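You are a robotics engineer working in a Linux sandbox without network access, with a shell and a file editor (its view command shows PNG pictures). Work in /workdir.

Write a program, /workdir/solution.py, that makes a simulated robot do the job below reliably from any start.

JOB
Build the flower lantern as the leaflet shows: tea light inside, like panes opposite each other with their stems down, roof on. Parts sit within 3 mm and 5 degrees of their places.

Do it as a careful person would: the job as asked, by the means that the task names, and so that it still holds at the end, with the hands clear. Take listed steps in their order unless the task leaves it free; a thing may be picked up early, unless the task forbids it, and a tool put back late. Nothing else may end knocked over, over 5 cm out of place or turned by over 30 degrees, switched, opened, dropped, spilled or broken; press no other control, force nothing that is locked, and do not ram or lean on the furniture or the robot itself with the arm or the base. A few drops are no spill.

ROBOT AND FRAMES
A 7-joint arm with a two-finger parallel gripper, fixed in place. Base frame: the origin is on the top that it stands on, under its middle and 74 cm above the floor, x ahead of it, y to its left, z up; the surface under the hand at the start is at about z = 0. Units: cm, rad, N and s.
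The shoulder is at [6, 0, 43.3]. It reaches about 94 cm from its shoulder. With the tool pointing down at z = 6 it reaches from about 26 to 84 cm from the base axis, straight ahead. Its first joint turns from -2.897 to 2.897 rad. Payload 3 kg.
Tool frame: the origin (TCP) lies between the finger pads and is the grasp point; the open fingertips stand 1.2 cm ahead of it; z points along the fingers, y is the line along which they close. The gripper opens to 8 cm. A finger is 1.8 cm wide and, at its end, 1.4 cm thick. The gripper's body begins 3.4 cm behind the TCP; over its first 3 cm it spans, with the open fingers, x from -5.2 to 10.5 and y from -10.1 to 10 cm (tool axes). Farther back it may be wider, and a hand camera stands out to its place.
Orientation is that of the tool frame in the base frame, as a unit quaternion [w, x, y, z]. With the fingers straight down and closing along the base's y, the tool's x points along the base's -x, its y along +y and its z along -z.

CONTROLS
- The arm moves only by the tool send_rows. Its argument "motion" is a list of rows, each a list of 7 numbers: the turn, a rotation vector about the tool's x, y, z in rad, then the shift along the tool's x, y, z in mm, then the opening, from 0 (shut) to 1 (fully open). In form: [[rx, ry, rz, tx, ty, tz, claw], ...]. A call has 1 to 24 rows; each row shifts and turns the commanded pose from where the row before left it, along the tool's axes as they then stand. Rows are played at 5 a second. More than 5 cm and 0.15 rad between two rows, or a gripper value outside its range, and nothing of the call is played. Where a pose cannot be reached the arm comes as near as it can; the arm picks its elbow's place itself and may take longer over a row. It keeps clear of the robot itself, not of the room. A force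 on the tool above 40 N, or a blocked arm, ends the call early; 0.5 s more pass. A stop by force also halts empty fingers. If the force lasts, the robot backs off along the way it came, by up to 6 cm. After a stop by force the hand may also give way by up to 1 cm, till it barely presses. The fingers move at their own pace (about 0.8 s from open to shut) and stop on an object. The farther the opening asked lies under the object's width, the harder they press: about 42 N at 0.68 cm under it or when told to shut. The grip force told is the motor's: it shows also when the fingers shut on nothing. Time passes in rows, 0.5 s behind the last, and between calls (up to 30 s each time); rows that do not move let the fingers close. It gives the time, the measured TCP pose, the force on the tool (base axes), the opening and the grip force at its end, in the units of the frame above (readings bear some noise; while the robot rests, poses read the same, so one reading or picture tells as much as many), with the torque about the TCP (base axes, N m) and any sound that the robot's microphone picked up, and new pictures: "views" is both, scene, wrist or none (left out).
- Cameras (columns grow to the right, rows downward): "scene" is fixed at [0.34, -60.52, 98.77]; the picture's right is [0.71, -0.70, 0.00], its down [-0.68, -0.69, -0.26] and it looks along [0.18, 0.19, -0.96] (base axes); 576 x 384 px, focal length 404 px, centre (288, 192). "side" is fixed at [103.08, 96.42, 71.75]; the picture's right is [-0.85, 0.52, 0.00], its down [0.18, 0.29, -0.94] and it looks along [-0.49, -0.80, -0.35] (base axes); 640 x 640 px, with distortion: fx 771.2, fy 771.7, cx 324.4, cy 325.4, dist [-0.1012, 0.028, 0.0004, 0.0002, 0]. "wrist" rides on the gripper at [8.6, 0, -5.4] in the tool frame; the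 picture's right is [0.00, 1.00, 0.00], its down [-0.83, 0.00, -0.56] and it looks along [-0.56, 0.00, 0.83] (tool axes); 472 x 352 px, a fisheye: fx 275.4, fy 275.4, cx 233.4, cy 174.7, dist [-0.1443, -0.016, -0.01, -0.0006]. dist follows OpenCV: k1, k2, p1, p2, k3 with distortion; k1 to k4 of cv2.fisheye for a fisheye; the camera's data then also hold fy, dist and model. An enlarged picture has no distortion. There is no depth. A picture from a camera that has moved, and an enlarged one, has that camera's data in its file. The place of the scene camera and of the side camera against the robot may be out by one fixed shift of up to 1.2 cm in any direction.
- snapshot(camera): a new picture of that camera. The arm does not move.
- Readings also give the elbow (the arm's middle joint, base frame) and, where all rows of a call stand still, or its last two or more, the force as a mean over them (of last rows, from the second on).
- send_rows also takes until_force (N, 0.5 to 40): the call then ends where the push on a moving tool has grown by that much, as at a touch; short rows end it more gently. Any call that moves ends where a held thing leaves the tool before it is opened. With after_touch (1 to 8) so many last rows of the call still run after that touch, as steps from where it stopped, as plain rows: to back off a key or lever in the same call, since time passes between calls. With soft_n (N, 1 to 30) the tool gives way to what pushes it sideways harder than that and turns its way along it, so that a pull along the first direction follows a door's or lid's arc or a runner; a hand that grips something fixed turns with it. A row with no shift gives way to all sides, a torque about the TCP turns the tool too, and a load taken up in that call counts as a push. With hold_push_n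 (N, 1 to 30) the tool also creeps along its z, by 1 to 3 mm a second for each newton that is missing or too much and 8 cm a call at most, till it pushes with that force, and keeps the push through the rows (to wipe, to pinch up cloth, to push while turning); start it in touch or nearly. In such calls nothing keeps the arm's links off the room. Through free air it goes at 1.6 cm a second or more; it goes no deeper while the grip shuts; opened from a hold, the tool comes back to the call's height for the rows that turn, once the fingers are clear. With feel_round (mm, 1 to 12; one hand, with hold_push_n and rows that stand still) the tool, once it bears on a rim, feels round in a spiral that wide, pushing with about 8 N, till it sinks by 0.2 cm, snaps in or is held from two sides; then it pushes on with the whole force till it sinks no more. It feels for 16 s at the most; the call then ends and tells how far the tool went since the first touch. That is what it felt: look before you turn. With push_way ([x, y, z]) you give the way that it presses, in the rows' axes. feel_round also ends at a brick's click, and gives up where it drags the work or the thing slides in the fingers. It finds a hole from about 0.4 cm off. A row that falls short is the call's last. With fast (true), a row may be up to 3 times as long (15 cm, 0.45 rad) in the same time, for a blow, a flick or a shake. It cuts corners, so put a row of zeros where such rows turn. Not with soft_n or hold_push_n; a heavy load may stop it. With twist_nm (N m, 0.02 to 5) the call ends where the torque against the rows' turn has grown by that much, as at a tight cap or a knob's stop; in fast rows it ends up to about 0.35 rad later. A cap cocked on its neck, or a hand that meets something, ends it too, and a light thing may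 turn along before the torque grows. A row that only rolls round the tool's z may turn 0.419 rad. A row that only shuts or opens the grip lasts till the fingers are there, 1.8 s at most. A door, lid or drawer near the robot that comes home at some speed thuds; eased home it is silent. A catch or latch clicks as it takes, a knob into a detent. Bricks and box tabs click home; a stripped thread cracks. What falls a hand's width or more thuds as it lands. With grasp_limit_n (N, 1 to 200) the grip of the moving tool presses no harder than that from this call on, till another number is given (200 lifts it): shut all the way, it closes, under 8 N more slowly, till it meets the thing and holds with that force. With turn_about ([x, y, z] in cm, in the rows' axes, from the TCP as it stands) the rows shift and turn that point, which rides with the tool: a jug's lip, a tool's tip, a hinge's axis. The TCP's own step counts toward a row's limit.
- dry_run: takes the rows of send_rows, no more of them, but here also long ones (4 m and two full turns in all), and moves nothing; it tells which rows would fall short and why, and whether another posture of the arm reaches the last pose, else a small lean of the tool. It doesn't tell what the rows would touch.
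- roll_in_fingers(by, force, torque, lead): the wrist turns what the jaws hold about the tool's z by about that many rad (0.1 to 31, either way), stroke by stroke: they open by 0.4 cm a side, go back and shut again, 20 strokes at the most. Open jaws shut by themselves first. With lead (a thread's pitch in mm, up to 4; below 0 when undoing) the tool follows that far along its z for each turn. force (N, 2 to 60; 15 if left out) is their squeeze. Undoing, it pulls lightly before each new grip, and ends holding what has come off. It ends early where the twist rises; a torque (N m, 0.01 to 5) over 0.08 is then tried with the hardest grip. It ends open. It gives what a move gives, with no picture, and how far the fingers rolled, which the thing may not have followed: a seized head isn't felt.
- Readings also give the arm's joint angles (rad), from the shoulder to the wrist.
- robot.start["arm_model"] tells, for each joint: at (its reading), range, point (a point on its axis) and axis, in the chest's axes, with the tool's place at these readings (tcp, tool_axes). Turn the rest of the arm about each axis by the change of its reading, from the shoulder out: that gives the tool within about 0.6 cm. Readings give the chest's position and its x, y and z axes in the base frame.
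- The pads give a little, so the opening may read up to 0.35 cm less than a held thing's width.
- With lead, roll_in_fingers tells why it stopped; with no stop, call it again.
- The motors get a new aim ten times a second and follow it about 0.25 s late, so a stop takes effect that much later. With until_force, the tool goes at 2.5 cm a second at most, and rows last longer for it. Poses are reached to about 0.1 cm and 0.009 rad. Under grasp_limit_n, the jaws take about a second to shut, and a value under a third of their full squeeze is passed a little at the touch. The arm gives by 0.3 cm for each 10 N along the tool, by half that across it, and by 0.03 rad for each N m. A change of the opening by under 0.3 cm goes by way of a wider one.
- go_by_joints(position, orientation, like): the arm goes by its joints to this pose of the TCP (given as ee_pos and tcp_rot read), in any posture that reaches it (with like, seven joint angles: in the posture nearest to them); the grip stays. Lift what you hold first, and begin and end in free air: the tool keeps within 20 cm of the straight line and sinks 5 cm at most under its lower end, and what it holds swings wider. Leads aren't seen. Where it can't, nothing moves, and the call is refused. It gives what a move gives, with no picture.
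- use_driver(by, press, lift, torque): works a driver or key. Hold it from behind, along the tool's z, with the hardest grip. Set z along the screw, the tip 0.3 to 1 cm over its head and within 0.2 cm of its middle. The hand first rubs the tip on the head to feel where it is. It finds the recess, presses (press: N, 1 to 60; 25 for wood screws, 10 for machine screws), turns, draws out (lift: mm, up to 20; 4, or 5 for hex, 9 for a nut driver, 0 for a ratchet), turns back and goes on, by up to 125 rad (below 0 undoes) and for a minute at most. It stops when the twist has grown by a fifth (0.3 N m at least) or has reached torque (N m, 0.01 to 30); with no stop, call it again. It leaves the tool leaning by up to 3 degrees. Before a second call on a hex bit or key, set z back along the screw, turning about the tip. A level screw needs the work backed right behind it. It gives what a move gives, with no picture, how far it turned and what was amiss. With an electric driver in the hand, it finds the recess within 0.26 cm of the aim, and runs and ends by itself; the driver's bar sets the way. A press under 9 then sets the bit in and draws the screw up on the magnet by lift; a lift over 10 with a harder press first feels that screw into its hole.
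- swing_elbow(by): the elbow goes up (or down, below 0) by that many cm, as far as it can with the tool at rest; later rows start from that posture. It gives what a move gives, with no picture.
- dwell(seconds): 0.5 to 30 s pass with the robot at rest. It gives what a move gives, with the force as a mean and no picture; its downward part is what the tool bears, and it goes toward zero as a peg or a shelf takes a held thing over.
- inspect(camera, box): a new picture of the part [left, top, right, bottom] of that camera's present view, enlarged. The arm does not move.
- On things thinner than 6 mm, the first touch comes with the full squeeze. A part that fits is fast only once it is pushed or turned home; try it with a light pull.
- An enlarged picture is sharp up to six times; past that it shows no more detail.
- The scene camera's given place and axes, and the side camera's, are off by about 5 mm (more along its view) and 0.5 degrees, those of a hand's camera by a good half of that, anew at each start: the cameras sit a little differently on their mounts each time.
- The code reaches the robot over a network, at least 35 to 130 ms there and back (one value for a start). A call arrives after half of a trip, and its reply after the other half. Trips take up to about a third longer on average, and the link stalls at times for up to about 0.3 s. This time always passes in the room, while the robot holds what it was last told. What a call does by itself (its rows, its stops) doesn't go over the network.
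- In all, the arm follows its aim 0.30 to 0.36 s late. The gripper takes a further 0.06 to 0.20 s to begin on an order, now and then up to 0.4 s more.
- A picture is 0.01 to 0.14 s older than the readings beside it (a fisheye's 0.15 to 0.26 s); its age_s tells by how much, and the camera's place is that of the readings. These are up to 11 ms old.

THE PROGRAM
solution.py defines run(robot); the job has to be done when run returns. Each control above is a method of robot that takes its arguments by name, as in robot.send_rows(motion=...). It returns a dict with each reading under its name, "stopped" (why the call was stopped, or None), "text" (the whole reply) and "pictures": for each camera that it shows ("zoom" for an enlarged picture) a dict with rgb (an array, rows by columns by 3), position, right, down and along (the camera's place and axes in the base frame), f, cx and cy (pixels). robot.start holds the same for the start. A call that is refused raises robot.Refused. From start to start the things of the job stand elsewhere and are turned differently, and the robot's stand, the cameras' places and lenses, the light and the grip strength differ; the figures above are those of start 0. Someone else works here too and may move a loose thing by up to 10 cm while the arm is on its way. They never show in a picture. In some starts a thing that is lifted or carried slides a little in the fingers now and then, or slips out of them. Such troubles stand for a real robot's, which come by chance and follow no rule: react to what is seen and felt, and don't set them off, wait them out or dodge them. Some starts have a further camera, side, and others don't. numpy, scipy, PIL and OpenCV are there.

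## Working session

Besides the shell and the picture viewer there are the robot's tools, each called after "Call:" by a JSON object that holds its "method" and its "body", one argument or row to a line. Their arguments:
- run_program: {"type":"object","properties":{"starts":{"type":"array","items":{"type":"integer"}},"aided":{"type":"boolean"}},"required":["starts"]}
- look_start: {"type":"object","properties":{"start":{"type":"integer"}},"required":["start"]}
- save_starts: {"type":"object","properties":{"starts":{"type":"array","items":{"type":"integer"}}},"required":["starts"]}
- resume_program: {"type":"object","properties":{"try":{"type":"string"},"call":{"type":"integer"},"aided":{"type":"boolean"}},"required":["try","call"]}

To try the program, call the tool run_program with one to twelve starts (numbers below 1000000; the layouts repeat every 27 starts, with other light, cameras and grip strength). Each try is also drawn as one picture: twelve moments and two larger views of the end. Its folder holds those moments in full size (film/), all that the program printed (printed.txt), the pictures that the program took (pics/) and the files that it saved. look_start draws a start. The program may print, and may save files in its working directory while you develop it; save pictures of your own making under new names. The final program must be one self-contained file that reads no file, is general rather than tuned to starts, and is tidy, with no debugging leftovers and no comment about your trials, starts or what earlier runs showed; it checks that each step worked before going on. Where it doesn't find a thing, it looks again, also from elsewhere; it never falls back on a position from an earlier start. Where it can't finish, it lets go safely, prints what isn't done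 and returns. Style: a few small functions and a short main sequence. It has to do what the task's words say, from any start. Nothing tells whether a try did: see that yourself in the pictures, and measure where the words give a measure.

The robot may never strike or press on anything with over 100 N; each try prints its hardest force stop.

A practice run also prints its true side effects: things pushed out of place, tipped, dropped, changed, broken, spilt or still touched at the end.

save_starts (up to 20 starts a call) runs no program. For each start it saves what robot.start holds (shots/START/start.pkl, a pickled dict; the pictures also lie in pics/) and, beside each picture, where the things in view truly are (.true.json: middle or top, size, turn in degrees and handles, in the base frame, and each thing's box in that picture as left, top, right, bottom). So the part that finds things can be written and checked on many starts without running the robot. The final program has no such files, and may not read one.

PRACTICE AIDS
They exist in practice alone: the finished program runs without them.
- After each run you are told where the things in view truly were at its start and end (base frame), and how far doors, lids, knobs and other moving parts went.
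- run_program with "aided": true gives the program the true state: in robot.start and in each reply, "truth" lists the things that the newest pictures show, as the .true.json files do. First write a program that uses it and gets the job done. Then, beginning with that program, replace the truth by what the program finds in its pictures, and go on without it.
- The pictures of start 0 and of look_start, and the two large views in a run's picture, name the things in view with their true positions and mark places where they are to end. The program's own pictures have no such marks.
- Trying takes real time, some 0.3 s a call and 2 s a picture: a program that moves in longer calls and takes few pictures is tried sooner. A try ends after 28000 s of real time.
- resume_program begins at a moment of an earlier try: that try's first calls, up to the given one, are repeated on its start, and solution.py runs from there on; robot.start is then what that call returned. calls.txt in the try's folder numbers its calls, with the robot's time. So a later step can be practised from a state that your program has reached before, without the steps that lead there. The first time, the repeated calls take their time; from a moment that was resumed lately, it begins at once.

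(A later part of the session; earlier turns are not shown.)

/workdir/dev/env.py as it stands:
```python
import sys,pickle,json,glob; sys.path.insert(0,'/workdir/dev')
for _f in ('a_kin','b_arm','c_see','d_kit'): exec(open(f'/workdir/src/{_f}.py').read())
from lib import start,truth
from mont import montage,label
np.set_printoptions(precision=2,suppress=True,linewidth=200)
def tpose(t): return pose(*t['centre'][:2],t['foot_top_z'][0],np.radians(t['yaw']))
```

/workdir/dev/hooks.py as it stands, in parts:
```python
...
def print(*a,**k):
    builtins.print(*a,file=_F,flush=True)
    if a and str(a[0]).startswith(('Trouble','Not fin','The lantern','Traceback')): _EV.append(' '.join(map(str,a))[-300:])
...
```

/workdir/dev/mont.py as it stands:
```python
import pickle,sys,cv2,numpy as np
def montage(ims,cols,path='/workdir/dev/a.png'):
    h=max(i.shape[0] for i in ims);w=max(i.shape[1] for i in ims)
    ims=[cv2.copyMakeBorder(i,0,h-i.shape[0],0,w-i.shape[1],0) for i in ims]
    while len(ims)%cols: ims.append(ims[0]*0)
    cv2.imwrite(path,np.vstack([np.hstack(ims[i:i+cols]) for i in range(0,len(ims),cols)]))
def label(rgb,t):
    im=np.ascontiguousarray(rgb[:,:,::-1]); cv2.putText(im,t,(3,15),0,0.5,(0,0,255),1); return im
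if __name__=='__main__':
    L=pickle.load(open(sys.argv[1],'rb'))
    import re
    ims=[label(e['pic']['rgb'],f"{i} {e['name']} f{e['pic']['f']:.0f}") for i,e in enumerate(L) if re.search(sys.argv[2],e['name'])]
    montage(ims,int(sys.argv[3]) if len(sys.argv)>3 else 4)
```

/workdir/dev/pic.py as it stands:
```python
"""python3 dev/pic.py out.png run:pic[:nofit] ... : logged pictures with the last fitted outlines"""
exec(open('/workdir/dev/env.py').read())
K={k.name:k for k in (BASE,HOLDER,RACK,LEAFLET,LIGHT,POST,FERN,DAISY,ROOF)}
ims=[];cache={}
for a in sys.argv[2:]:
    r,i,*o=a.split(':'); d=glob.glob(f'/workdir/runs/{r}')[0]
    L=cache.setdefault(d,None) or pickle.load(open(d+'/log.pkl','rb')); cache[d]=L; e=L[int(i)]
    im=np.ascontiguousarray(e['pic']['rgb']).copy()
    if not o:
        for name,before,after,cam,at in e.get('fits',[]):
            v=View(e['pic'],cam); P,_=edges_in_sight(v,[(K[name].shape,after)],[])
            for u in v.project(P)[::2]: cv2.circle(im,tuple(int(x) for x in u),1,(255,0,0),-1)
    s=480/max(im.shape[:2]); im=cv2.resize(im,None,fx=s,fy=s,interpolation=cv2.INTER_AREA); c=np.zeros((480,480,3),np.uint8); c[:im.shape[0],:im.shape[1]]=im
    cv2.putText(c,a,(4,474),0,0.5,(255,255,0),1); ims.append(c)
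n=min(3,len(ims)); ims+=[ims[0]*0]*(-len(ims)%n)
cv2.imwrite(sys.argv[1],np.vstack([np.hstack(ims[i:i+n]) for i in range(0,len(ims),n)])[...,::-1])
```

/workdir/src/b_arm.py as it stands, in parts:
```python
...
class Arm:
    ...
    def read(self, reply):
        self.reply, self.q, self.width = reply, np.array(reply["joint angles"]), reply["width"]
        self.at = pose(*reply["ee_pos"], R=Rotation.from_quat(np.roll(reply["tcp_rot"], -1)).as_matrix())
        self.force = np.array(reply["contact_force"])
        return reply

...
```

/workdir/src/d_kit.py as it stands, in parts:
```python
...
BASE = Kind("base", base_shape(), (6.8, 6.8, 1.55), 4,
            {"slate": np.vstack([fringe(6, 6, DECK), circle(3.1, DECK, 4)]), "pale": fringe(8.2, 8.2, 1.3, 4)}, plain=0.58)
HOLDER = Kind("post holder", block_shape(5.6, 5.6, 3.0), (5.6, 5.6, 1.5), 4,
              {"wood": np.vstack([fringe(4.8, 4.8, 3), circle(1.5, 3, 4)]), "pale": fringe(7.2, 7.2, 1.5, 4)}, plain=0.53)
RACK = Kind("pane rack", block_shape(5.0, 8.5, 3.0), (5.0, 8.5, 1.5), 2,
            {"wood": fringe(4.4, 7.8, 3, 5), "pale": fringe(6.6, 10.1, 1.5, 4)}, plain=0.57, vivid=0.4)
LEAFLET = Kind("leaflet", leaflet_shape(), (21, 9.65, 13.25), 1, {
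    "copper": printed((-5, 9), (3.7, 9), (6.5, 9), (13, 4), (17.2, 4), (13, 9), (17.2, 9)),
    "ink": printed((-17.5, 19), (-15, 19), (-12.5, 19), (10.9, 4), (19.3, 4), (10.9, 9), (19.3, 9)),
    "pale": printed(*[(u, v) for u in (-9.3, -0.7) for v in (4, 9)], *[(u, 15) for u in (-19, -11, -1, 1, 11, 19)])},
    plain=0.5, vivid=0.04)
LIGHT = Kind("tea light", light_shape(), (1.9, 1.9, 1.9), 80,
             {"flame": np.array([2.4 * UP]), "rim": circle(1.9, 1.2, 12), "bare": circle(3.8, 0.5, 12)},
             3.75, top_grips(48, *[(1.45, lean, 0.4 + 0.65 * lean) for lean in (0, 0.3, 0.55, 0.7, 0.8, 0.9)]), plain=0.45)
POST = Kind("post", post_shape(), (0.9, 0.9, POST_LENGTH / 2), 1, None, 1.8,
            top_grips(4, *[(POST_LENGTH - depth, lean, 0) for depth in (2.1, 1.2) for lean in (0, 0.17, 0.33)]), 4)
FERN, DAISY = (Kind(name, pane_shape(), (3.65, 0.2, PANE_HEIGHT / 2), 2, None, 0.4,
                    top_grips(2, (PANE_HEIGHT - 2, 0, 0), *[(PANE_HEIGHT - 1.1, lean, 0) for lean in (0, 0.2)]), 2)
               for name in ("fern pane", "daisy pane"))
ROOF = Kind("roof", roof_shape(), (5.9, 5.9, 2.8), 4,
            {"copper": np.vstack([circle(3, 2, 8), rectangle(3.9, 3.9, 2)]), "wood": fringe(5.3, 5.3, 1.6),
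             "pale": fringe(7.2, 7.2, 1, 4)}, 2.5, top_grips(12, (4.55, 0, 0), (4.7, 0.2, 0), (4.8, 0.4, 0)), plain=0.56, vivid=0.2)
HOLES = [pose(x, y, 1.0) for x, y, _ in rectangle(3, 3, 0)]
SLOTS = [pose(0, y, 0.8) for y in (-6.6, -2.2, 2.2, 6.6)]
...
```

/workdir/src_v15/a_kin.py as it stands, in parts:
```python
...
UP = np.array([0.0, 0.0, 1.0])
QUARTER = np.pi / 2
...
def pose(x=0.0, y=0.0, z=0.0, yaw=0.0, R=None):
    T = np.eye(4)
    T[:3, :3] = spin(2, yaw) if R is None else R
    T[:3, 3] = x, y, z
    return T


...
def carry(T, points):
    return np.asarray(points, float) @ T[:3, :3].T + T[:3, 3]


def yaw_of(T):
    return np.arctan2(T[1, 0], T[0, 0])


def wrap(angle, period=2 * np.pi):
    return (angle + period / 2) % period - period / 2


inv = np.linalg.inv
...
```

Call:
{"method": "run_program", "body": {
  "starts": [3001,5019,6022,8025,10000,11005],
  "aided": true
}}

```text
start 3001: the program ran to its end; ended at 676 s after 540 calls; force stops 0; side effects: none; picture: runs/017_start3001/film.png
truly, at the start (base frame, cm): slate lantern base middle [42.6, -29.6, 1.6], turned -67.0 degrees; battery tea light middle [83.3, -34.6, 1.9], turned -19.0 degrees; grooved post middle [21.9, -22.1, 7.2], turned -6.0 degrees; grooved post middle [22.6, -16.2, 7.2], turned 84.0 degrees; grooved post middle [27.9, -22.8, 7.2], turned 84.0 degrees; grooved post middle [28.5, -16.8, 7.2], turned 174.0 degrees; fern pane middle [66.1, -23.8, 6.1], turned -8.0 degrees; daisy pane middle [66.7, -19.4, 6.1], turned -8.0 degrees; fern pane middle [67.3, -15.0, 6.1], turned -8.0 degrees; daisy pane middle [68.0, -10.7, 6.1], turned -8.0 degrees; lantern roof middle [9.4, -24.3, 2.8], turned 4.0 degrees; post holder middle [25.2, -19.5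, 1.5], turned -6.0 degrees; pane holder middle [67.0, -17.2, 1.5], turned -8.0 degrees
truly, at the end (base frame, cm): slate lantern base middle [42.6, -29.6, 1.6], turned -67.0 degrees; battery tea light middle [42.6, -29.6, 4.5], turned -165.0 degrees; grooved post middle [48.1, -31.8, 7.1], turned 113.0 degrees; grooved post middle [37.0, -27.3, 7.1], turned -67.0 degrees; grooved post middle [40.3, -35.1, 7.1], turned 23.0 degrees; grooved post middle [44.8, -24.1, 7.1], turned -157.0 degrees; fern pane middle [44.2, -33.4, 7.9], turned 23.0 degrees; daisy pane middle [65.9, -19.8, 6.0], turned -7.0 degrees; fern pane middle [66.1, -15.5, 6.0], turned -7.0 degrees; daisy pane middle [66.9, -10.7, 6.1], turned -7.0 degrees; lantern roof middle [9.4, -24.3, 2.8], turned 4.0 degrees; pane holder middle [66.1, -17.2, 1.5], turned -7.0 degrees
Trouble: the fingers don't get round the tea light
Trouble: the tea light doesn't go in
Trouble: no fern pane is to be seen
Trouble: the pane rack isn't where it was
Trouble: no fern pane is to be seen
Trouble: no fern pane is to be seen
Trouble: no fern pane is to be seen
Trouble: no fern pane is to be seen
Not finished, as the fern pane isn't in its place. Still to set in: fern pane, daisy pane, daisy pane, roof

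start 5019: the program ran to its end; ended at 500 s after 348 calls; force stops 0; side effects: none; picture: runs/017_start5019/film.png
truly, at the start (base frame, cm): slate lantern base middle [40.5, -16.0, 1.6], turned -131.0 degrees; battery tea light middle [52.2, -28.4, 1.9], turned 4.0 degrees; grooved post middle [28.7, 1.0, 7.2], turned -35.0 degrees; grooved post middle [32.1, 5.9, 7.2], turned 55.0 degrees; grooved post middle [33.6, -2.5, 7.2], turned 55.0 degrees; grooved post middle [37.0, 2.4, 7.2], turned 145.0 degrees; fern pane middle [57.9, -35.8, 6.1], turned -49.0 degrees; daisy pane middle [61.3, -33.0, 6.1], turned -49.0 degrees; fern pane middle [64.6, -30.1, 6.1], turned -49.0 degrees; daisy pane middle [67.9, -27.2, 6.1], turned -49.0 degrees; lantern roof middle [26.3, 20.0, 2.8], turned -42.0 degrees; lantern leaflet middle [67.0, 0.7, 13.3], turned -48.0 degrees; post holder middle [32.9, 1.7, 1.5], turned -35.0 degrees
truly, at the end (base frame, cm): slate lantern base middle [40.5, -16.0, 1.6], turned -131.0 degrees; battery tea light middle [40.6, -16.1, 4.5], turned 11.0 degrees; grooved post middle [34.6, -16.4, 7.1], turned -42.0 degrees; grooved post middle [40.9, -22.0, 7.1], turned 49.0 degrees; grooved post middle [40.2, -10.1, 7.1], turned -131.0 degrees; grooved post middle [46.5, -15.7, 7.1], turned 139.0 degrees; fern pane middle [43.4, -12.9, 7.9], turned -42.0 degrees; daisy pane middle [37.5, -13.2, 7.9], turned -131.0 degrees; fern pane middle [37.8, -19.3, 7.9], turned -41.0 degrees; daisy pane middle [43.7, -18.9, 7.9], turned 49.0 degrees; lantern roof middle [40.5, -16.0, 15.1], turned -41.0 degrees; post holder middle [32.9, 1.7, 1.5], turned -35.0 degrees; lantern leaflet middle [67.0, 0.7, 13.3], turned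 -48.0 degrees; pane holder middle [62.9, -31.5, 1.5], turned -49.0 degrees
Trouble: the pane rack isn't where it was
Trouble: the roof isn't where it was
The lantern is built.

start 6022: the program ran to its end; ended at 565 s after 368 calls; force stops 0; side effects: none; picture: runs/017_start6022/film.png
truly, at the start (base frame, cm): slate lantern base middle [36.9, -35.5, 1.6], turned 177.0 degrees; battery tea light middle [40.4, -20.4, 1.9], turned -174.0 degrees; grooved post middle [19.1, -13.2, 7.2], turned -27.0 degrees; grooved post middle [21.8, -7.8, 7.2], turned 63.0 degrees; grooved post middle [24.4, -15.9, 7.2], turned 63.0 degrees; grooved post middle [27.1, -10.6, 7.2], turned 153.0 degrees; fern pane middle [68.6, -18.2, 6.1], turned 33.0 degrees; daisy pane middle [66.2, -14.5, 6.1], turned 33.0 degrees; fern pane middle [63.8, -10.9, 6.1], turned 33.0 degrees; daisy pane middle [61.4, -7.2, 6.1], turned 33.0 degrees; lantern roof middle [8.0, -25.8, 2.8], turned -1.0 degrees; post holder middle [23.1, -11.9, 1.5], turned -27.0 degrees
truly, at the end (base frame, cm): slate lantern base middle [36.9, -35.5, 1.6], turned 177.0 degrees; battery tea light middle [37.0, -35.5, 4.5], turned -179.0 degrees; grooved post middle [40.9, -39.9, 7.1], turned 87.0 degrees; grooved post middle [33.0, -31.1, 7.1], turned -93.0 degrees; grooved post middle [41.4, -31.6, 7.1], turned 178.0 degrees; grooved post middle [32.5, -39.5, 7.1], turned -3.0 degrees; fern pane middle [36.7, -39.7, 7.9], turned -3.0 degrees; daisy pane middle [41.2, -35.7, 7.9], turned 87.0 degrees; fern pane middle [37.1, -31.3, 7.9], turned -3.0 degrees; daisy pane middle [32.8, -35.3, 7.9], turned -93.0 degrees; lantern roof middle [37.0, -35.4, 15.1], turned -93.0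 degrees; post holder middle [23.1, -11.9, 1.5], turned -27.0 degrees; pane holder middle [65.0, -12.7, 1.5], turned 33.0 degrees
Trouble: the post holder isn't where it was
The lantern is built.

start 8025: the program ran to its end; ended at 490 s after 331 calls; force stops 0; side effects: none; picture: runs/017_start8025/film.png
truly, at the start (base frame, cm): slate lantern base middle [46.3, -20.7, 1.6], turned 25.0 degrees; battery tea light middle [68.5, -30.0, 1.9], turned -131.0 degrees; grooved post middle [21.5, -12.6, 7.2], turned -5.0 degrees; grooved post middle [22.0, -6.6, 7.2], turned 85.0 degrees; grooved post middle [27.5, -13.2, 7.2], turned 85.0 degrees; grooved post middle [28.0, -7.2, 7.2], turned 175.0 degrees; fern pane middle [67.2, -18.5, 6.1], turned 11.0 degrees; daisy pane middle [66.4, -14.1, 6.1], turned 11.0 degrees; fern pane middle [65.6, -9.8, 6.1], turned 11.0 degrees; daisy pane middle [64.8, -5.5, 6.1], turned 11.0 degrees; lantern roof middle [5.6, -21.5, 2.8], turned 29.0 degrees
truly, at the end (base frame, cm): slate lantern base middle [46.3, -20.7, 1.6], turned 25.0 degrees; battery tea light middle [46.3, -20.7, 4.5], turned -128.0 degrees; grooved post middle [48.3, -15.1, 7.1], turned -156.0 degrees; grooved post middle [40.7, -18.7, 7.1], turned -65.0 degrees; grooved post middle [51.9, -22.7, 7.1], turned 115.0 degrees; grooved post middle [44.3, -26.3, 7.1], turned 25.0 degrees; fern pane middle [48.1, -24.5, 7.9], turned 25.0 degrees; daisy pane middle [50.0, -18.9, 7.9], turned -65.0 degrees; fern pane middle [44.5, -16.9, 7.9], turned 25.0 degrees; daisy pane middle [42.5, -22.5, 7.9], turned -65.0 degrees; lantern roof middle [46.3, -20.6, 15.1], turned -155.0 degrees; pane holder middle [66.0, -12.0, 1.5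], turned 11.0 degrees; post holder middle [24.8, -9.9, 1.5], turned -5.0 degrees; lantern leaflet middle [42.1, 13.1, 13.3], turned -4.0 degrees
The lantern is built.

start 10000: the program ran to its end; ended at 509 s after 338 calls; force stops 0; side effects: none; picture: runs/017_start10000/film.png
truly, at the start (base frame, cm): slate lantern base middle [9.8, -28.1, 1.6], turned 4.0 degrees; battery tea light middle [27.9, -27.6, 1.9], turned 74.0 degrees; grooved post middle [24.2, -8.5, 7.2], turned -86.0 degrees; grooved post middle [30.1, -8.1, 7.2], turned 4.0 degrees; grooved post middle [24.6, -14.5, 7.2], turned 4.0 degrees; grooved post middle [30.6, -14.1, 7.2], turned 94.0 degrees; fern pane middle [20.1, -42.6, 6.1], turned -123.0 degrees; daisy pane middle [23.8, -45.0, 6.1], turned -123.0 degrees; fern pane middle [27.5, -47.4, 6.1], turned -123.0 degrees; daisy pane middle [31.1, -49.8, 6.1], turned -123.0 degrees; lantern roof middle [26.3, 11.6, 2.8], turned -70.0 degrees; lantern leaflet middle [52.1, -26.4, 13.3], turned -87.0 degrees; post holder middle [27.4, -11.3, 1.5], turned -86.0 degrees
truly, at the end (base frame, cm): slate lantern base middle [9.8, -28.1, 1.6], turned 4.0 degrees; battery tea light middle [9.8, -28.1, 4.5], turned 101.0 degrees; grooved post middle [14.2, -32.0, 7.1], turned 94.0 degrees; grooved post middle [13.7, -23.6, 7.1], turned -176.0 degrees; grooved post middle [5.9, -32.6, 7.1], turned 4.0 degrees; grooved post middle [5.3, -24.2, 7.1], turned -86.0 degrees; fern pane middle [9.6, -23.8, 7.9], turned -176.0 degrees; daisy pane middle [5.7, -28.4, 7.9], turned 94.0 degrees; fern pane middle [10.0, -32.3, 7.9], turned -176.0 degrees; daisy pane middle [14.0, -27.9, 7.9], turned -87.0 degrees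; lantern roof middle [9.9, -28.1, 15.1], turned -176.0 degrees; pane holder middle [25.6, -46.2, 1.5], turned -123.0 degrees; post holder middle [27.4, -11.3, 1.5], turned -86.0 degrees; lantern leaflet middle [52.1, -26.4, 13.3], turned -87.0 degrees
The lantern is built.

start 11005: the program ran to its end; ended at 505 s after 356 calls; force stops 0; side effects: none; picture: runs/017_start11005/film.png
truly, at the start (base frame, cm): slate lantern base middle [43.7, -14.8, 1.6], turned -14.0 degrees; battery tea light middle [80.1, -27.1, 1.9], turned 164.0 degrees; grooved post middle [29.4, -0.8, 7.2], turned -29.0 degrees; grooved post middle [32.3, 4.4, 7.2], turned 61.0 degrees; grooved post middle [34.7, -3.7, 7.2], turned 61.0 degrees; grooved post middle [37.6, 1.6, 7.2], turned 151.0 degrees; fern pane middle [50.0, -42.3, 6.1], turned -10.0 degrees; daisy pane middle [50.8, -38.0, 6.1], turned -10.0 degrees; fern pane middle [51.6, -33.6, 6.1], turned -10.0 degrees; daisy pane middle [52.3, -29.3, 6.1], turned -10.0 degrees; lantern roof middle [22.4, 11.5, 2.8], turned -38.0 degrees; lantern leaflet middle [61.3, 8.8, 13.3], turned -65.0 degrees; post holder middle [33.5, 0.4, 1.5], turned -29.0 degrees
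truly, at the end (base frame, cm): slate lantern base middle [43.7, -14.8, 1.6], turned -14.0 degrees; battery tea light middle [43.7, -14.9, 4.5], turned -120.0 degrees; grooved post middle [38.6, -17.9, 7.1], turned -14.0 degrees; grooved post middle [48.8, -11.7, 7.1], turned 166.0 degrees; grooved post middle [40.6, -9.8, 7.1], turned -104.0 degrees; grooved post middle [46.8, -19.9, 7.1], turned 76.0 degrees; fern pane middle [42.7, -18.9, 7.9], turned -14.0 degrees; daisy pane middle [47.8, -15.8, 7.9], turned 76.0 degrees; fern pane middle [44.7, -10.8, 7.9], turned -13.0 degrees; daisy pane middle [39.6, -13.8, 7.9], turned 76.0 degrees; lantern roof middle [43.6, -14.9, 15.1], turned 166.0 degrees; post holder middle [33.5, 0.4, 1.5], turned -29.0 degrees; pane holder middle [51.2, -35.8, 1.5], turned -10.0 degrees; lantern leaflet middle [61.3, 8.8, 13.3], turned -65.0 degrees
Trouble: the pane rack isn't where it was
The lantern is built.
```

```bash
cd /workdir; grep -n 'Trouble\|PLAN_GRIP\|CALIB\|SURVEY' runs/017_start3001/log.txt | cut -c1-200 | head -50; n=$(grep -n "fingers don't get" runs/017_start3001/log.txt | head -1 | cut -d: -f1); sed -n "$((n-12)),$((n+1))p" runs/017_start3001/log.txt | cut -c1-230
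```

```text
111:SURVEY missing ['pane rack']
125:CALIBRATE [ 8.992 -0.1   -5.651] ERR [-0.03  0.02 -0.05] yaw -0.2 tilt 0
142:PLAN_GRIP tea light h 2.1 lean 0.55 q [-0.41  1.36 -0.02  1.03 -0.12  0.21 -2.95]
150:Trouble: the fingers don't get round the tea light
172:SURVEY missing []
202:PLAN_GRIP tea light h 2.1 lean 0.80 q [-0.43  1.42  0.03  0.86  1.21  0.37  1.55]
374:Trouble: the tea light doesn't go in
399:SURVEY missing []
446:PLAN_GRIP post h 10.2 lean -0.17 q [-0.98  0.29 -0.15  2.64 -2.13 -0.22  1.13]
475:PLAN_GRIP post h 10.2 lean 0.00 q [-0.17  0.36 -0.64  2.59 -2.44 -0.33  1.79]
510:PLAN_GRIP post h 10.2 lean 0.00 q [-1.31  0.33  0.51  2.6   2.58 -0.3  -1.75]
542:PLAN_GRIP post h 10.2 lean 0.00 q [-0.41  0.25 -0.56  2.74 -2.53 -0.23 -1.45]
572:PLAN_GRIP fern pane h 8.5 lean 0.00 q [-0.39  0.71  0.01  1.84 -0.02  0.59 -0.25]
600:Trouble: no fern pane is to be seen
617:SURVEY missing []
621:Trouble: the pane rack isn't where it was
638:SURVEY missing []
659:Trouble: no fern pane is to be seen
681:SURVEY missing []
701:Trouble: no fern pane is to be seen
718:SURVEY missing []
739:Trouble: no fern pane is to be seen
761:SURVEY missing []
781:Trouble: no fern pane is to be seen
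   71 go_b 106.0 [35.03, -20.72, 24.48] F [-0.5  0.5 -0.4] T [0.0, 0.01, 0.01] w 7.99 0.2 q [-0.16 -0.08 -0.42  2.68 -0.23  0.82 -3.43] dq 0.00  
   72 dwel 107.1 [35.02, -20.73, 24.49] F [-0.2 -0.  -0.2] T [0.01, -0.01, 0.03] w 7.99 0.0  
LOC take_stock post ok 0.96 pic [24] f649 [ 22.6 -16.2   7.2] d [ 0.02 -0.04  0.  ] [ 0.  0. -0.] ERR [ 0.03  0.02 -0.05] yaw -0.2 tilt 0
READ_GROOVES True ERR [ 0.03  0.02 -0.05] yaw -0.2 tilt 0
PLAN_GRIP tea light h 2.1 lean 0.55 q [-0.41  1.36 -0.02  1.03 -0.12  0.21 -2.95]
   74 send 110.1 [35.02, -20.73, 24.49] F [-0.2  0.  -0.1] T [0.01, 0.01, 0.01] w 5.4 0.1  
   75 go_b 112.3 [64.51, -33.12, 19.99] F [ 0.   0.4 -0.3] T [-0.02, 0.01, -0.05] w 5.4 0.1 q [-0.31  0.64 -0.19  1.85 -0.21  0.53 -3.17] dq 0.03  
   76 go_b 114.6 [81.98, -33.87, 6.52] F [0.6 0.  0.9] T [-0.02, 0.0, -0.04] w 5.4 0.0 q [-0.4   1.35 -0.03  1.03 -0.08  0.21 -2.98] dq 0.05  
   77 send 115.7 [81.98, -33.87, 6.52] F [ 0.1 -0.2 -0.1] T [-0.01, 0.03, 0.04] w 5.4 0.1  
LOC pick tea light ok 0.88 pic [25] f417 [ 83.4 -34.5   1.9] d [ 0.94 -0.58 -0.  ] [0.   0.   0.04] ERR [ 0.05  0.06 -0.  ] yaw -1.0 tilt 0
   79 send 117.0 [82.99, -34.34, 5.76] F [-0.2 -0.5 -1.1] T [-0.02, 0.02, 0.0] w 5.4 0.0  
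   80 send 119.5 [83.84, -34.61, 4.14] F [-0.8  0.6 -0.4] T [0.01, -0.04, -0.01] w 5.4 0.0 stopped in row 9: the arm was blocked (forearm on something  {'the forearm leant on something, up to 46 N': '', 'hardest press of base, tru
Trouble: the fingers don't get round the tea light
   81 dwel 120.6 [83.83, -34.63, 4.17] F [0.  0.2 0.1] T [0.0, 0.01, 0.01] w 5.4 0.0  {'the forearm leant on something, up to 17 N': '', 'hardest press of base, trunk or arm so far': '46 N', 'stops so far': 1}
```

```bash
cd /workdir; python3 dev/sum.py runs/017_* | grep '^FALSE\|^miss' | grep -v 'confirm ' | cut -c1-150 | head -40; for s in 5019 6022 11005; do echo == $s; grep -B2 'Trouble' runs/017_start$s/log.txt | grep -v '^  ' | cut -c1-200; done
```

```text
miss 017_start11005 take_stock post 0.48 pic 16 f 648
miss 017_start11005 take_stock post 0.45 pic 17 f 557
miss 017_start11005 take_stock post 0.49 pic 29 f 650
miss 017_start11005 take_stock post 0.45 pic 30 f 558
miss 017_start3001 take_stock pane 0.48 pic 33 f 518
miss 017_start3001 take_stock pane 0.4 pic 34 f 512
miss 017_start3001 take_stock pane 0.46 pic 35 f 514
FALSE+ 017_start3001 see_held tea light 0.57 pic 38 [0.04 0.02 0.42] 1.6
FALSE+ 017_start3001 see_held tea light 0.58 pic 40 [-0.02  0.07  0.45] 1.6
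FALSE+ 017_start3001 see_held tea light 0.57 pic 42 [-0.04  0.03  0.53] 1.6
FALSE+ 017_start3001 see_held tea light 0.66 pic 44 [-0.05  0.07  0.46] 1.6
FALSE+ 017_start3001 see_held tea light 0.61 pic 46 [0.03 0.03 0.5 ] 1.6
FALSE+ 017_start3001 see_held tea light 0.62 pic 48 [-0.01  0.02  0.45] 1.6
FALSE+ 017_start3001 see_held tea light 0.61 pic 50 [0.05 0.08 0.4 ] 1.7
FALSE+ 017_start3001 see_held tea light 0.57 pic 52 [0.01 0.07 0.41] 1.7
FALSE+ 017_start3001 see_held tea light 0.68 pic 54 [-0.03  0.04  0.48] 1.2
FALSE+ 017_start3001 see_held tea light 0.61 pic 56 [-0.02  0.05  0.46] 1.7
FALSE+ 017_start3001 see_held tea light 0.6 pic 58 [-0.03  0.02  0.49] 1.7
FALSE+ 017_start3001 see_held tea light 0.62 pic 60 [0.   0.07 0.51] 1.7
FALSE+ 017_start3001 see_held tea light 0.6 pic 62 [0.03 0.04 0.5 ] 1.7
FALSE+ 017_start3001 see_held tea light 0.64 pic 64 [0.   0.09 0.47] 1.7
FALSE+ 017_start3001 see_held tea light 0.58 pic 66 [-0.01  0.05  0.45] 1.2
FALSE+ 017_start3001 see_held tea light 0.58 pic 68 [0.06 0.04 0.48] 1.6
FALSE+ 017_start3001 see_held tea light 0.66 pic 70 [0.03 0.01 0.48] 1.6
FALSE+ 017_start3001 see_held tea light 0.59 pic 72 [0.02 0.1  0.43] 1.9
FALSE+ 017_start3001 see_held tea light 0.6 pic 74 [0.06 0.08 0.47] 1.5
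FALSE+ 017_start3001 see_held tea light 0.6 pic 76 [0.04 0.06 0.47] 1.5
FALSE+ 017_start3001 see_held tea light 0.58 pic 78 [0.03 0.02 0.47] 1.5
miss 017_start3001 take_stock pane rack 0.57 pic 122 f 515
miss 017_start5019 take_stock post 0.47 pic 11 f 650
miss 017_start5019 take_stock post 0.44 pic 12 f 554
miss 017_start5019 take_stock pane rack 0.55 pic 14 f 512
miss 017_start5019 take_stock post 0.49 pic 21 f 650
miss 017_start5019 take_stock post 0.45 pic 22 f 560
miss 017_start5019 pick roof 0.5 pic 70 f 396
== 5019
LOC take_stock pane rack NO 0.55 pic [14] f512 [ 62.9 -31.5   1.5] d [0. 0. 0.] [0. 0. 0.] ERR [0.03 0.01 0.  ] yaw 0.1 tilt 0
Trouble: the pane rack isn't where it was
--
LOC pick roof NO 0.50 pic [70] f396 [26.1 20.   2.8] d [-0.  0.  0.] [0. 0. 0.] ERR [-0.2   0.01 -0.  ] yaw 0.0 tilt 0
Trouble: the roof isn't where it was
== 6022
LOC take_stock post holder NO 0.29 pic [28] f648 [ 23.  -12.9   1.5] d [ 0. -0.  0.] [0. 0. 0.] ERR [-0.14 -0.96  0.  ] yaw -1.8 tilt 0
Trouble: the post holder isn't where it was
== 11005
LOC take_stock pane rack NO 0.36 pic [19] f514 [12.2 40.9  1.5] d [0. 0. 0.] [0. 0. 0.] 
Trouble: the pane rack isn't where it was
```

```bash
cd /workdir; sed -n 1,111p runs/017_start3001/log.txt | grep 'rack' | cut -c1-190 | head -40; sed -n 1,111p runs/017_start3001/log.txt | grep -c snap
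```

```text
LOC confirm pane rack NO 0.32 pic [0] f275 [ 25.  -16.    1.5] d [ 0. -0.  0.] [ 0.  0. -0.] 
LOC confirm pane rack NO 0.32 pic [0] f275 [ 25.  -22.    1.5] d [0. 0. 0.] [ 0.  0. -0.] 
LOC confirm pane rack NO 0.33 pic [0] f275 [ 68.5 -20.    1.5] d [0. 0. 0.] [ 0.  0. -0.] 
LOC confirm pane rack NO 0.38 pic [0] f275 [ 62.5 -19.5   1.5] d [0. 0. 0.] [0. 0. 0.] 
LOC confirm pane rack NO 0.35 pic [5] f275 [ 70.  -22.    1.5] d [0. 0. 0.] [0. 0. 0.] 
LOC confirm pane rack NO 0.17 pic [5] f275 [ 10.5 -55.5   1.5] d [0. 0. 0.] [0. 0. 0.] 
LOC confirm pane rack NO 0.16 pic [5] f275 [ 15.5 -55.5   1.5] d [0. 0. 0.] [0. 0. 0.] 
LOC confirm pane rack ok 0.70 pic [7] f275 [ 66.7 -17.    1.5] d [0.14 0.48 0.  ] [ 0.     0.    -0.002] ERR [-0.3   0.16 -0.  ] yaw -0.2 tilt 0
COLOUR_MATCH pane rack 0.66 0.70 ERR [-0.3   0.16 -0.  ] yaw -0.2 tilt 0
LOC confirm pane rack NO 0.51 pic [9] f747 [ 66.7 -17.    1.5] d [0. 0. 0.] [0. 0. 0.] ERR [-0.3   0.16 -0.  ] yaw -0.2 tilt 0
LOC confirm pane rack NO 0.37 pic [7] f275 [ 25.5 -22.    1.5] d [0. 0. 0.] [0. 0. 0.] ERR [-41.5  -4.8   0. ] yaw 5.6 tilt 0
LOC confirm pane rack NO 0.37 pic [7] f275 [ 23.  -17.5   1.5] d [0. 0. 0.] [0. 0. 0.] ERR [-44.   -0.3   0. ] yaw 36.6 tilt 0
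LOC confirm pane rack NO 0.53 pic [7] f275 [ 65.5 -23.5   1.5] d [0. 0. 0.] [ 0.  0. -0.] ERR [-1.5 -6.3  0. ] yaw -0.1 tilt 0
LOC confirm pane rack NO 0.22 pic [11] f275 [ 15.  -56.5   1.5] d [0. 0. 0.] [ 0.  0. -0.] 
LOC confirm pane rack NO 0.24 pic [11] f275 [-18.  -43.5   1.5] d [0. 0. 0.] [ 0.  0. -0.] 
LOC confirm pane rack NO 0.17 pic [11] f275 [ 11.  -53.5   1.5] d [0. 0. 0.] [ 0.  0. -0.] 
LOC confirm pane rack NO 0.23 pic [11] f275 [  5.5 -60.    1.5] d [-0.  0.  0.] [0. 0. 0.] 
LOC confirm pane rack NO 0.26 pic [12] f275 [54.  37.   1.5] d [0. 0. 0.] [0. 0. 0.] 
LOC confirm pane rack NO 0.32 pic [12] f275 [-12.  -27.5   1.5] d [0. 0. 0.] [0. 0. 0.] 
LOC confirm pane rack NO 0.56 pic [13] f275 [16.  35.5  1.5] d [0. 0. 0.] [0. 0. 0.] 
LOC confirm pane rack NO 0.38 pic [13] f275 [-19.5 -35.5   1.5] d [0. 0. 0.] [ 0.  0. -0.] 
LOC confirm pane rack NO 0.34 pic [13] f275 [-14.5 -38.    1.5] d [-0.  0.  0.] [0. 0. 0.] 
LOC confirm pane rack NO 0.42 pic [13] f275 [19.  39.5  1.5] d [-0.  0.  0.] [ 0.  0. -0.] 
LOC confirm pane rack NO 0.30 pic [14] f275 [51.  33.   1.5] d [0. 0. 0.] [0. 0. 0.] 
LOC confirm pane rack NO 0.23 pic [14] f275 [43.5 37.5  1.5] d [-0. -0.  0.] [0. 0. 0.] 
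LOC confirm pane rack NO 0.26 pic [14] f275 [36.5 37.   1.5] d [ 0. -0.  0.] [0. 0. 0.] 
LOC confirm pane rack NO 0.22 pic [14] f275 [45.5 29.5  1.5] d [0. 0. 0.] [0. 0. 0.] 
LOC confirm pane rack NO 0.25 pic [15] f275 [-19.5 -46.    1.5] d [-0.  0.  0.] [ 0.  0. -0.] 
LOC confirm pane rack NO 0.32 pic [15] f275 [  0.5 -56.    1.5] d [0. 0. 0.] [0. 0. 0.] 
LOC confirm pane rack NO 0.25 pic [15] f275 [-19.  -41.    1.5] d [0. 0. 0.] [0. 0. 0.] 
LOC confirm pane rack ok 0.77 pic [16] f275 [ 66.4 -17.    1.5] d [0.35 0.06 0.  ] [0.    0.    0.003] 
COLOUR_MATCH pane rack 0.60 0.77 
LOC confirm pane rack NO 0.54 pic [17] f624 [ 66.4 -17.    1.5] d [0. 0. 0.] [0. 0. 0.] 
LOC confirm pane rack NO 0.42 pic [16] f275 [ 63.  -13.    1.5] d [0. 0. 0.] [0. 0. 0.] 
LOC confirm pane rack NO 0.32 pic [16] f275 [ 71.  -14.5   1.5] d [ 0. -0.  0.] [0. 0. 0.] 
LOC confirm pane rack NO 0.38 pic [16] f275 [ 68.5 -21.5   1.5] d [-0.  0.  0.] [0. 0. 0.] 
LOC confirm pane rack NO 0.24 pic [18] f275 [-14.  -30.5   1.5] d [0. 0. 0.] [0. 0. 0.] 
LOC confirm pane rack NO 0.35 pic [18] f275 [-14.  -22.5   1.5] d [0. 0. 0.] [ 0.  0. -0.] 
LOC confirm pane rack NO 0.22 pic [18] f275 [-18.5 -28.    1.5] d [-0.  0.  0.] [ 0.  0. -0.] 
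LOC confirm pane rack NO 0.30 pic [18] f275 [-14.  -39.    1.5] d [ 0. -0.  0.] [ 0.  0. -0.] 
0
```

```bash
cd /workdir; python3 dev/pic.py pics/a1.png 017_start3001:0:n 017_start3001:33 017_start3001:44 017_start5019:14 017_start5019:70 017_start6022:28; grep -n 'post holder' runs/017_start6022/log.txt | cut -c1-190 | head -12
```

```text
17:LOC confirm post holder NO 0.53 pic [0] f275 [ 22.5 -13.    1.5] d [0. 0. 0.] [ 0.  0. -0.] ERR [-0.6 -1.1  0. ] yaw 0.0 tilt 0
18:LOC confirm post holder NO 0.31 pic [0] f275 [  8.5 -26.5   1.5] d [0. 0. 0.] [0. 0. 0.] ERR [-14.6 -14.6   0. ] yaw 27.0 tilt 0
19:LOC confirm post holder NO 0.17 pic [0] f275 [ 61.  -17.5   1.5] d [0. 0. 0.] [ 0.  0. -0.] ERR [37.9 -5.6  0. ] yaw 22.9 tilt 0
20:LOC confirm post holder NO 0.19 pic [0] f275 [-14.5 -43.    1.5] d [0. 0. 0.] [0. 0. 0.] ERR [-37.6 -31.1   0. ] yaw 38.5 tilt 0
46:LOC confirm post holder NO 0.17 pic [4] f275 [ 24.5 -54.5   1.5] d [-0.  0.  0.] [ 0.  0. -0.] 
47:LOC confirm post holder NO 0.19 pic [4] f275 [ 15.5 -55.    1.5] d [0. 0. 0.] [0. 0. 0.] 
48:LOC confirm post holder NO 0.31 pic [4] f275 [ 21.5 -17.    1.5] d [0. 0. 0.] [ 0.  0. -0.] 
49:LOC confirm post holder NO 0.19 pic [4] f275 [-14.  -45.5   1.5] d [0. 0. 0.] [0. 0. 0.] 
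71:LOC confirm post holder ok 0.61 pic [6] f275 [ 23.1 -12.6   1.5] d [0.12 0.02 0.  ] [0.    0.    0.086] 
72:COLOUR_MATCH post holder 0.74 0.61 
73:LOC confirm post holder NO 0.44 pic [9] f612 [ 23.1 -12.6   1.5] d [ 0. -0.  0.] [0. 0. 0.] 
74:LOC confirm post holder NO 0.46 pic [6] f275 [ 27.  -15.5   1.5] d [0. 0. 0.] [ 0.  0. -0.] 
```

View /workdir/pics/a1.png

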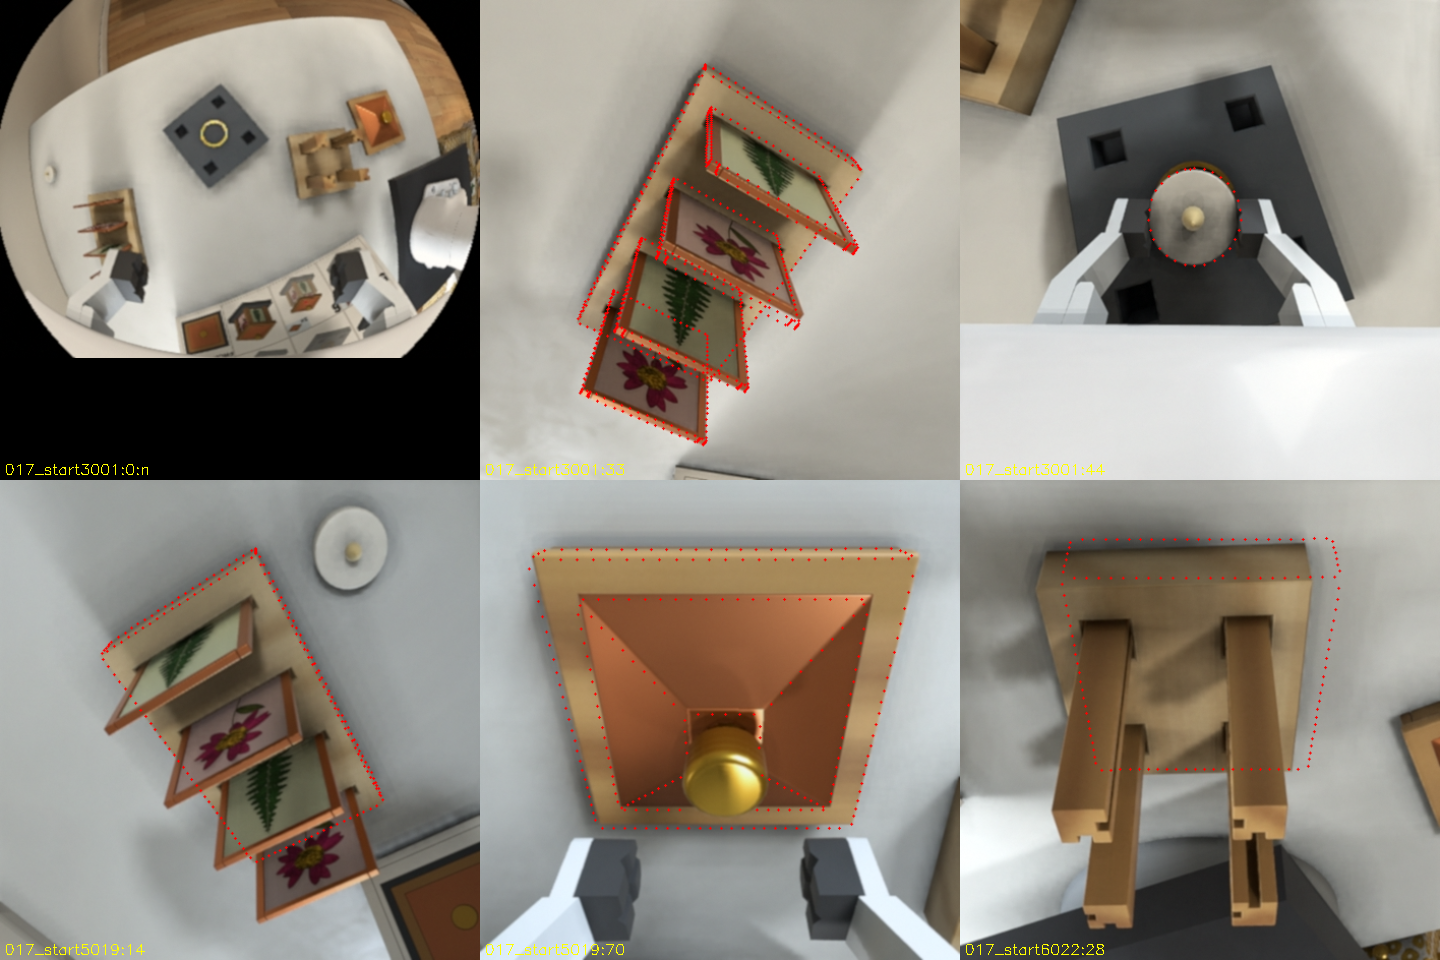

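```bash
cd /workdir; cat > dev/blur.py <<'EOF'
import sys,glob,pickle,cv2,numpy as np
def est(rgb):
    g=np.sqrt(rgb.astype(np.float32).mean(2)+8)
    G=lambda s:np.hypot(*np.gradient(cv2.GaussianBlur(g,(0,0),s)))
    a,b=G(0.8),G(2.0)
    ridge=(a>=cv2.dilate(a,np.ones((3,3),np.uint8))*0.9)&(b>np.quantile(b,0.95))
    r=np.quantile((a/(b+1e-6))[ridge],0.6)
    bl=np.sqrt(max((4-0.64*r*r)/(r*r-1),0))
    hp=g-cv2.GaussianBlur(g,(0,0),1.5); flat=(b<np.quantile(b,0.5))&(g>6)
    return bl,hp[flat].std(),np.median(a[flat]),np.median(rgb[flat])
for d in sorted(glob.glob('runs/01[5-7]_*')):
    w=sorted(glob.glob(d+'/pics/*wrist.png'))[1:8]; z=sorted(glob.glob(d+'/pics/*zoom*.png'))[:12]
    f=lambda fs:np.round(np.median([est(cv2.imread(p)) for p in fs],0),3) if fs else ''
    print(d[5:],'wide',f(w),'zoom',f(z))
EOF
python3 -c "
import numpy as np; np.set_printoptions(suppress=True); exec(open('dev/blur.py').read())"; ls runs/017_start3001/pics | sed -n 5,12p
```

```text
015_start11 wide [  0.54    0.095   0.019 149.   ] zoom [  0.415   0.034   0.011 172.   ]
015_start12 wide [  0.804   0.106   0.021 155.   ] zoom [  0.776   0.035   0.012 180.   ]
015_start15 wide [  0.547   0.082   0.02  168.   ] zoom [  0.297   0.034   0.01  192.   ]
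015_start16 wide [  0.771   0.124   0.023 162.   ] zoom [  0.693   0.039   0.014 155.5  ]
015_start17 wide [  0.767   0.068   0.02  183.   ] zoom [  0.642   0.031   0.011 182.5  ]
015_start18 wide [  1.058   0.061   0.02  130.   ] zoom [  0.978   0.03    0.01  144.   ]
015_start20 wide [  0.588   0.111   0.02  136.   ] zoom [  0.498   0.036   0.011 144.   ]
015_start3 wide [  0.75    0.092   0.022 167.   ] zoom [  0.577   0.031   0.01  155.   ]
015_start6 wide [  0.855   0.045   0.016 147.   ] zoom [  0.798   0.031   0.011 149.   ]
015_start7 wide [  0.698   0.082   0.019 140.5  ] zoom [  0.586   0.03    0.011 177.5  ]
015_start8 wide [  0.66    0.076   0.021 162.   ] zoom [  0.504   0.033   0.012 163.   ]
015_start9 wide [  0.93    0.061   0.017 161.   ] zoom [  0.848   0.028   0.01  171.   ]
016_start10000 wide [  0.928   0.09    0.023 147.   ] zoom [  0.82    0.029   0.011 160.5  ]
016_start1020 wide [  0.51    0.132   0.019 132.   ] zoom [  0.414   0.034   0.01  156.5  ]
016_start11005 wide [  0.95    0.091   0.023 150.   ] zoom [  0.933   0.033   0.011 130.5  ]
016_start12009 wide [  0.766   0.063   0.018 173.   ] zoom [  0.637   0.036   0.012 193.5  ]
016_start2006 wide [  0.61    0.082   0.016 183.   ] zoom [  0.526   0.033   0.011 188.5  ]
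016_start3001 wide [  0.956   0.059   0.02  171.   ] zoom [  0.881   0.028   0.01  183.   ]
016_start4002 wide [  0.847   0.064   0.019 157.   ] zoom [  0.806   0.029   0.011 191.   ]
016_start5019 wide [  1.138   0.071   0.022 133.5  ] zoom [  1.069   0.029   0.011 159.5  ]
016_start6022 wide [  1.079   0.052   0.021 175.   ] zoom [  0.975   0.028   0.009 199.5  ]
016_start7023 wide [  0.782   0.064   0.019 161.   ] zoom [  0.665   0.032   0.011 186.5  ]
016_start8025 wide [  0.51    0.093   0.019 182.   ] zoom [  0.331   0.032   0.008 200.5  ]
016_start9026 wide [  0.508   0.118   0.019 194.   ] zoom [  0.383   0.037   0.012 168.5  ]
017_start10000 wide [  0.927   0.091   0.023 145.   ] zoom [  0.826   0.03    0.011 162.5  ]
017_start11005 wide [  0.948   0.092   0.025 147.   ] zoom [  0.915   0.034   0.013 133.   ]
017_start3001 wide [  0.954   0.061   0.02  171.   ] zoom [  0.882   0.027   0.01  182.   ]
017_start5019 wide [  1.133   0.07    0.021 139.5  ] zoom [  1.067   0.029   0.011 160.   ]
017_start6022 wide [  1.08    0.051   0.021 169.   ] zoom [  0.986   0.027   0.009 198.5  ]
017_start8025 wide [  0.508   0.096   0.019 186.   ] zoom [  0.356   0.032   0.011 188.   ]
000_wrist.json
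000_wrist.png
006_wrist.json
006_wrist.png
007_zoom.json
007_zoom.png
008_zoom.json
008_zoom.png
```

```bash
cd /workdir; nproc; free -g | head -2; cat > dev/cases.py <<'EOF'
"""builds benchmark cases from logged aided runs -> dev/cases.pkl"""
exec(open('/workdir/dev/env.py').read())
import re
K={k.name:k for k in (BASE,HOLDER,RACK,LEAFLET,LIGHT,POST,FERN,DAISY,ROOF)}
NM={'slate lantern base':'base','battery tea light':'tea light','grooved post':'post','fern pane':'fern pane','daisy pane':'daisy pane','lantern roof':'roof','lantern leaflet':'leaflet','post holder':'post holder','pane holder':'pane rack'}
out=[];pics=[]
rng=np.random.default_rng(0)
for d in sorted(sum([glob.glob(p) for p in sys.argv[1:]],[])):
    L=pickle.load(open(d+'/log.pkl','rb'))
    lines=[m for m in (re.match(r'LOC (\S+) (.*?) (ok|NO) (\S+) pic \[(\d*)\]',l) for l in open(d+'/log.txt')) if m]
    fits=[(i,f) for i,e in enumerate(L) for f in e.get('fits',[])]
    assert len(fits)==len(lines),(d,len(fits),len(lines))
    static={}
    for e in L[::-1]:
        for t in e['truth'] or []:
            if NM.get(t['name']) in ('base','leaflet','post holder','pane rack','roof','tea light'): static[NM[t['name']]]=t
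    used={}; last=-1
    for (i,(name,before,after,cam,at)),m in zip(fits,lines):
        who=m.group(1); pi=int(m.group(5)); e=L[pi]
        for x in L[last+1:i+1]:
            for t in x['truth'] or []:
                if NM.get(t['name']) in static: static[NM[t['name']]]=t
        last=i
        if pi>130: continue
        T=[(NM[t['name']],t) for t in e['truth'] or [] if t['name'] in NM and NM[t['name']] not in static]+list(static.items())
        T=[(n,tpose(t)) for n,t in T]
        same=[(n,P) for n,P in T if n==name or 'n pane' in n+name and 'y pane' in n+name]
        k=K[name]; mid=lambda P:carry(P,k.half[2]*UP)
        true=min(same,key=lambda s:np.linalg.norm(mid(s[1])-mid(after)))[1] if same else None
        near=true is not None and np.linalg.norm(mid(true)-mid(after))<1.2
        fam=[]
        if name in ('post holder','pane rack','base'):
            if near:
                A=inv(true)
                fam=[(n,P) for n,P in T if n!=name and n not in('leaflet',) and (np.abs((A@P)[:2,3])<k.half[:2]).all() and P[2,3]<2.75]
                T=[x for x in T if not any(x[1] is f[1] for f in fam)]
                tr=true@pose(yaw=np.round(wrap(yaw_of(after)-yaw_of(true))/QUARTER)*QUARTER)
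                fam=[(n,inv(tr)@P) for n,P in fam]
            elif name!='base': fam=[('post',h) for h in HOLES] if name=='post holder' else [('fern pane',s) for s in SLOTS]
        others=[(n,P) for n,P in T if not(near and P is true) and (near or who!='confirm')]
        if pi not in used: used[pi]=len(pics); pics.append(e['pic'])
        out.append(dict(run=d[5:],pi=pi,pic=used[pi],who=who+('W' if who=='confirm' and e['name']=='wrist' else ''),name=name,before=before,after=after,ok=m.group(3)=='ok',old=float(m.group(4)),cam=cam,at=at,width=e['width'],true=true,fam=fam,others=others))
pickle.dump((out,pics),open('dev/cases.pkl','wb')); print(len(out),len(pics))
EOF
python3 dev/cases.py 'runs/01[457]_*'; ls -la dev/cases.pkl
```

```text
2
               total        used        free      shared  buff/cache   available
Mem:               3           0           3           0           0           3
3032 1878
-rw-r--r-- 1 agent agent 1233332751 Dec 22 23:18 dev/cases.pkl
```

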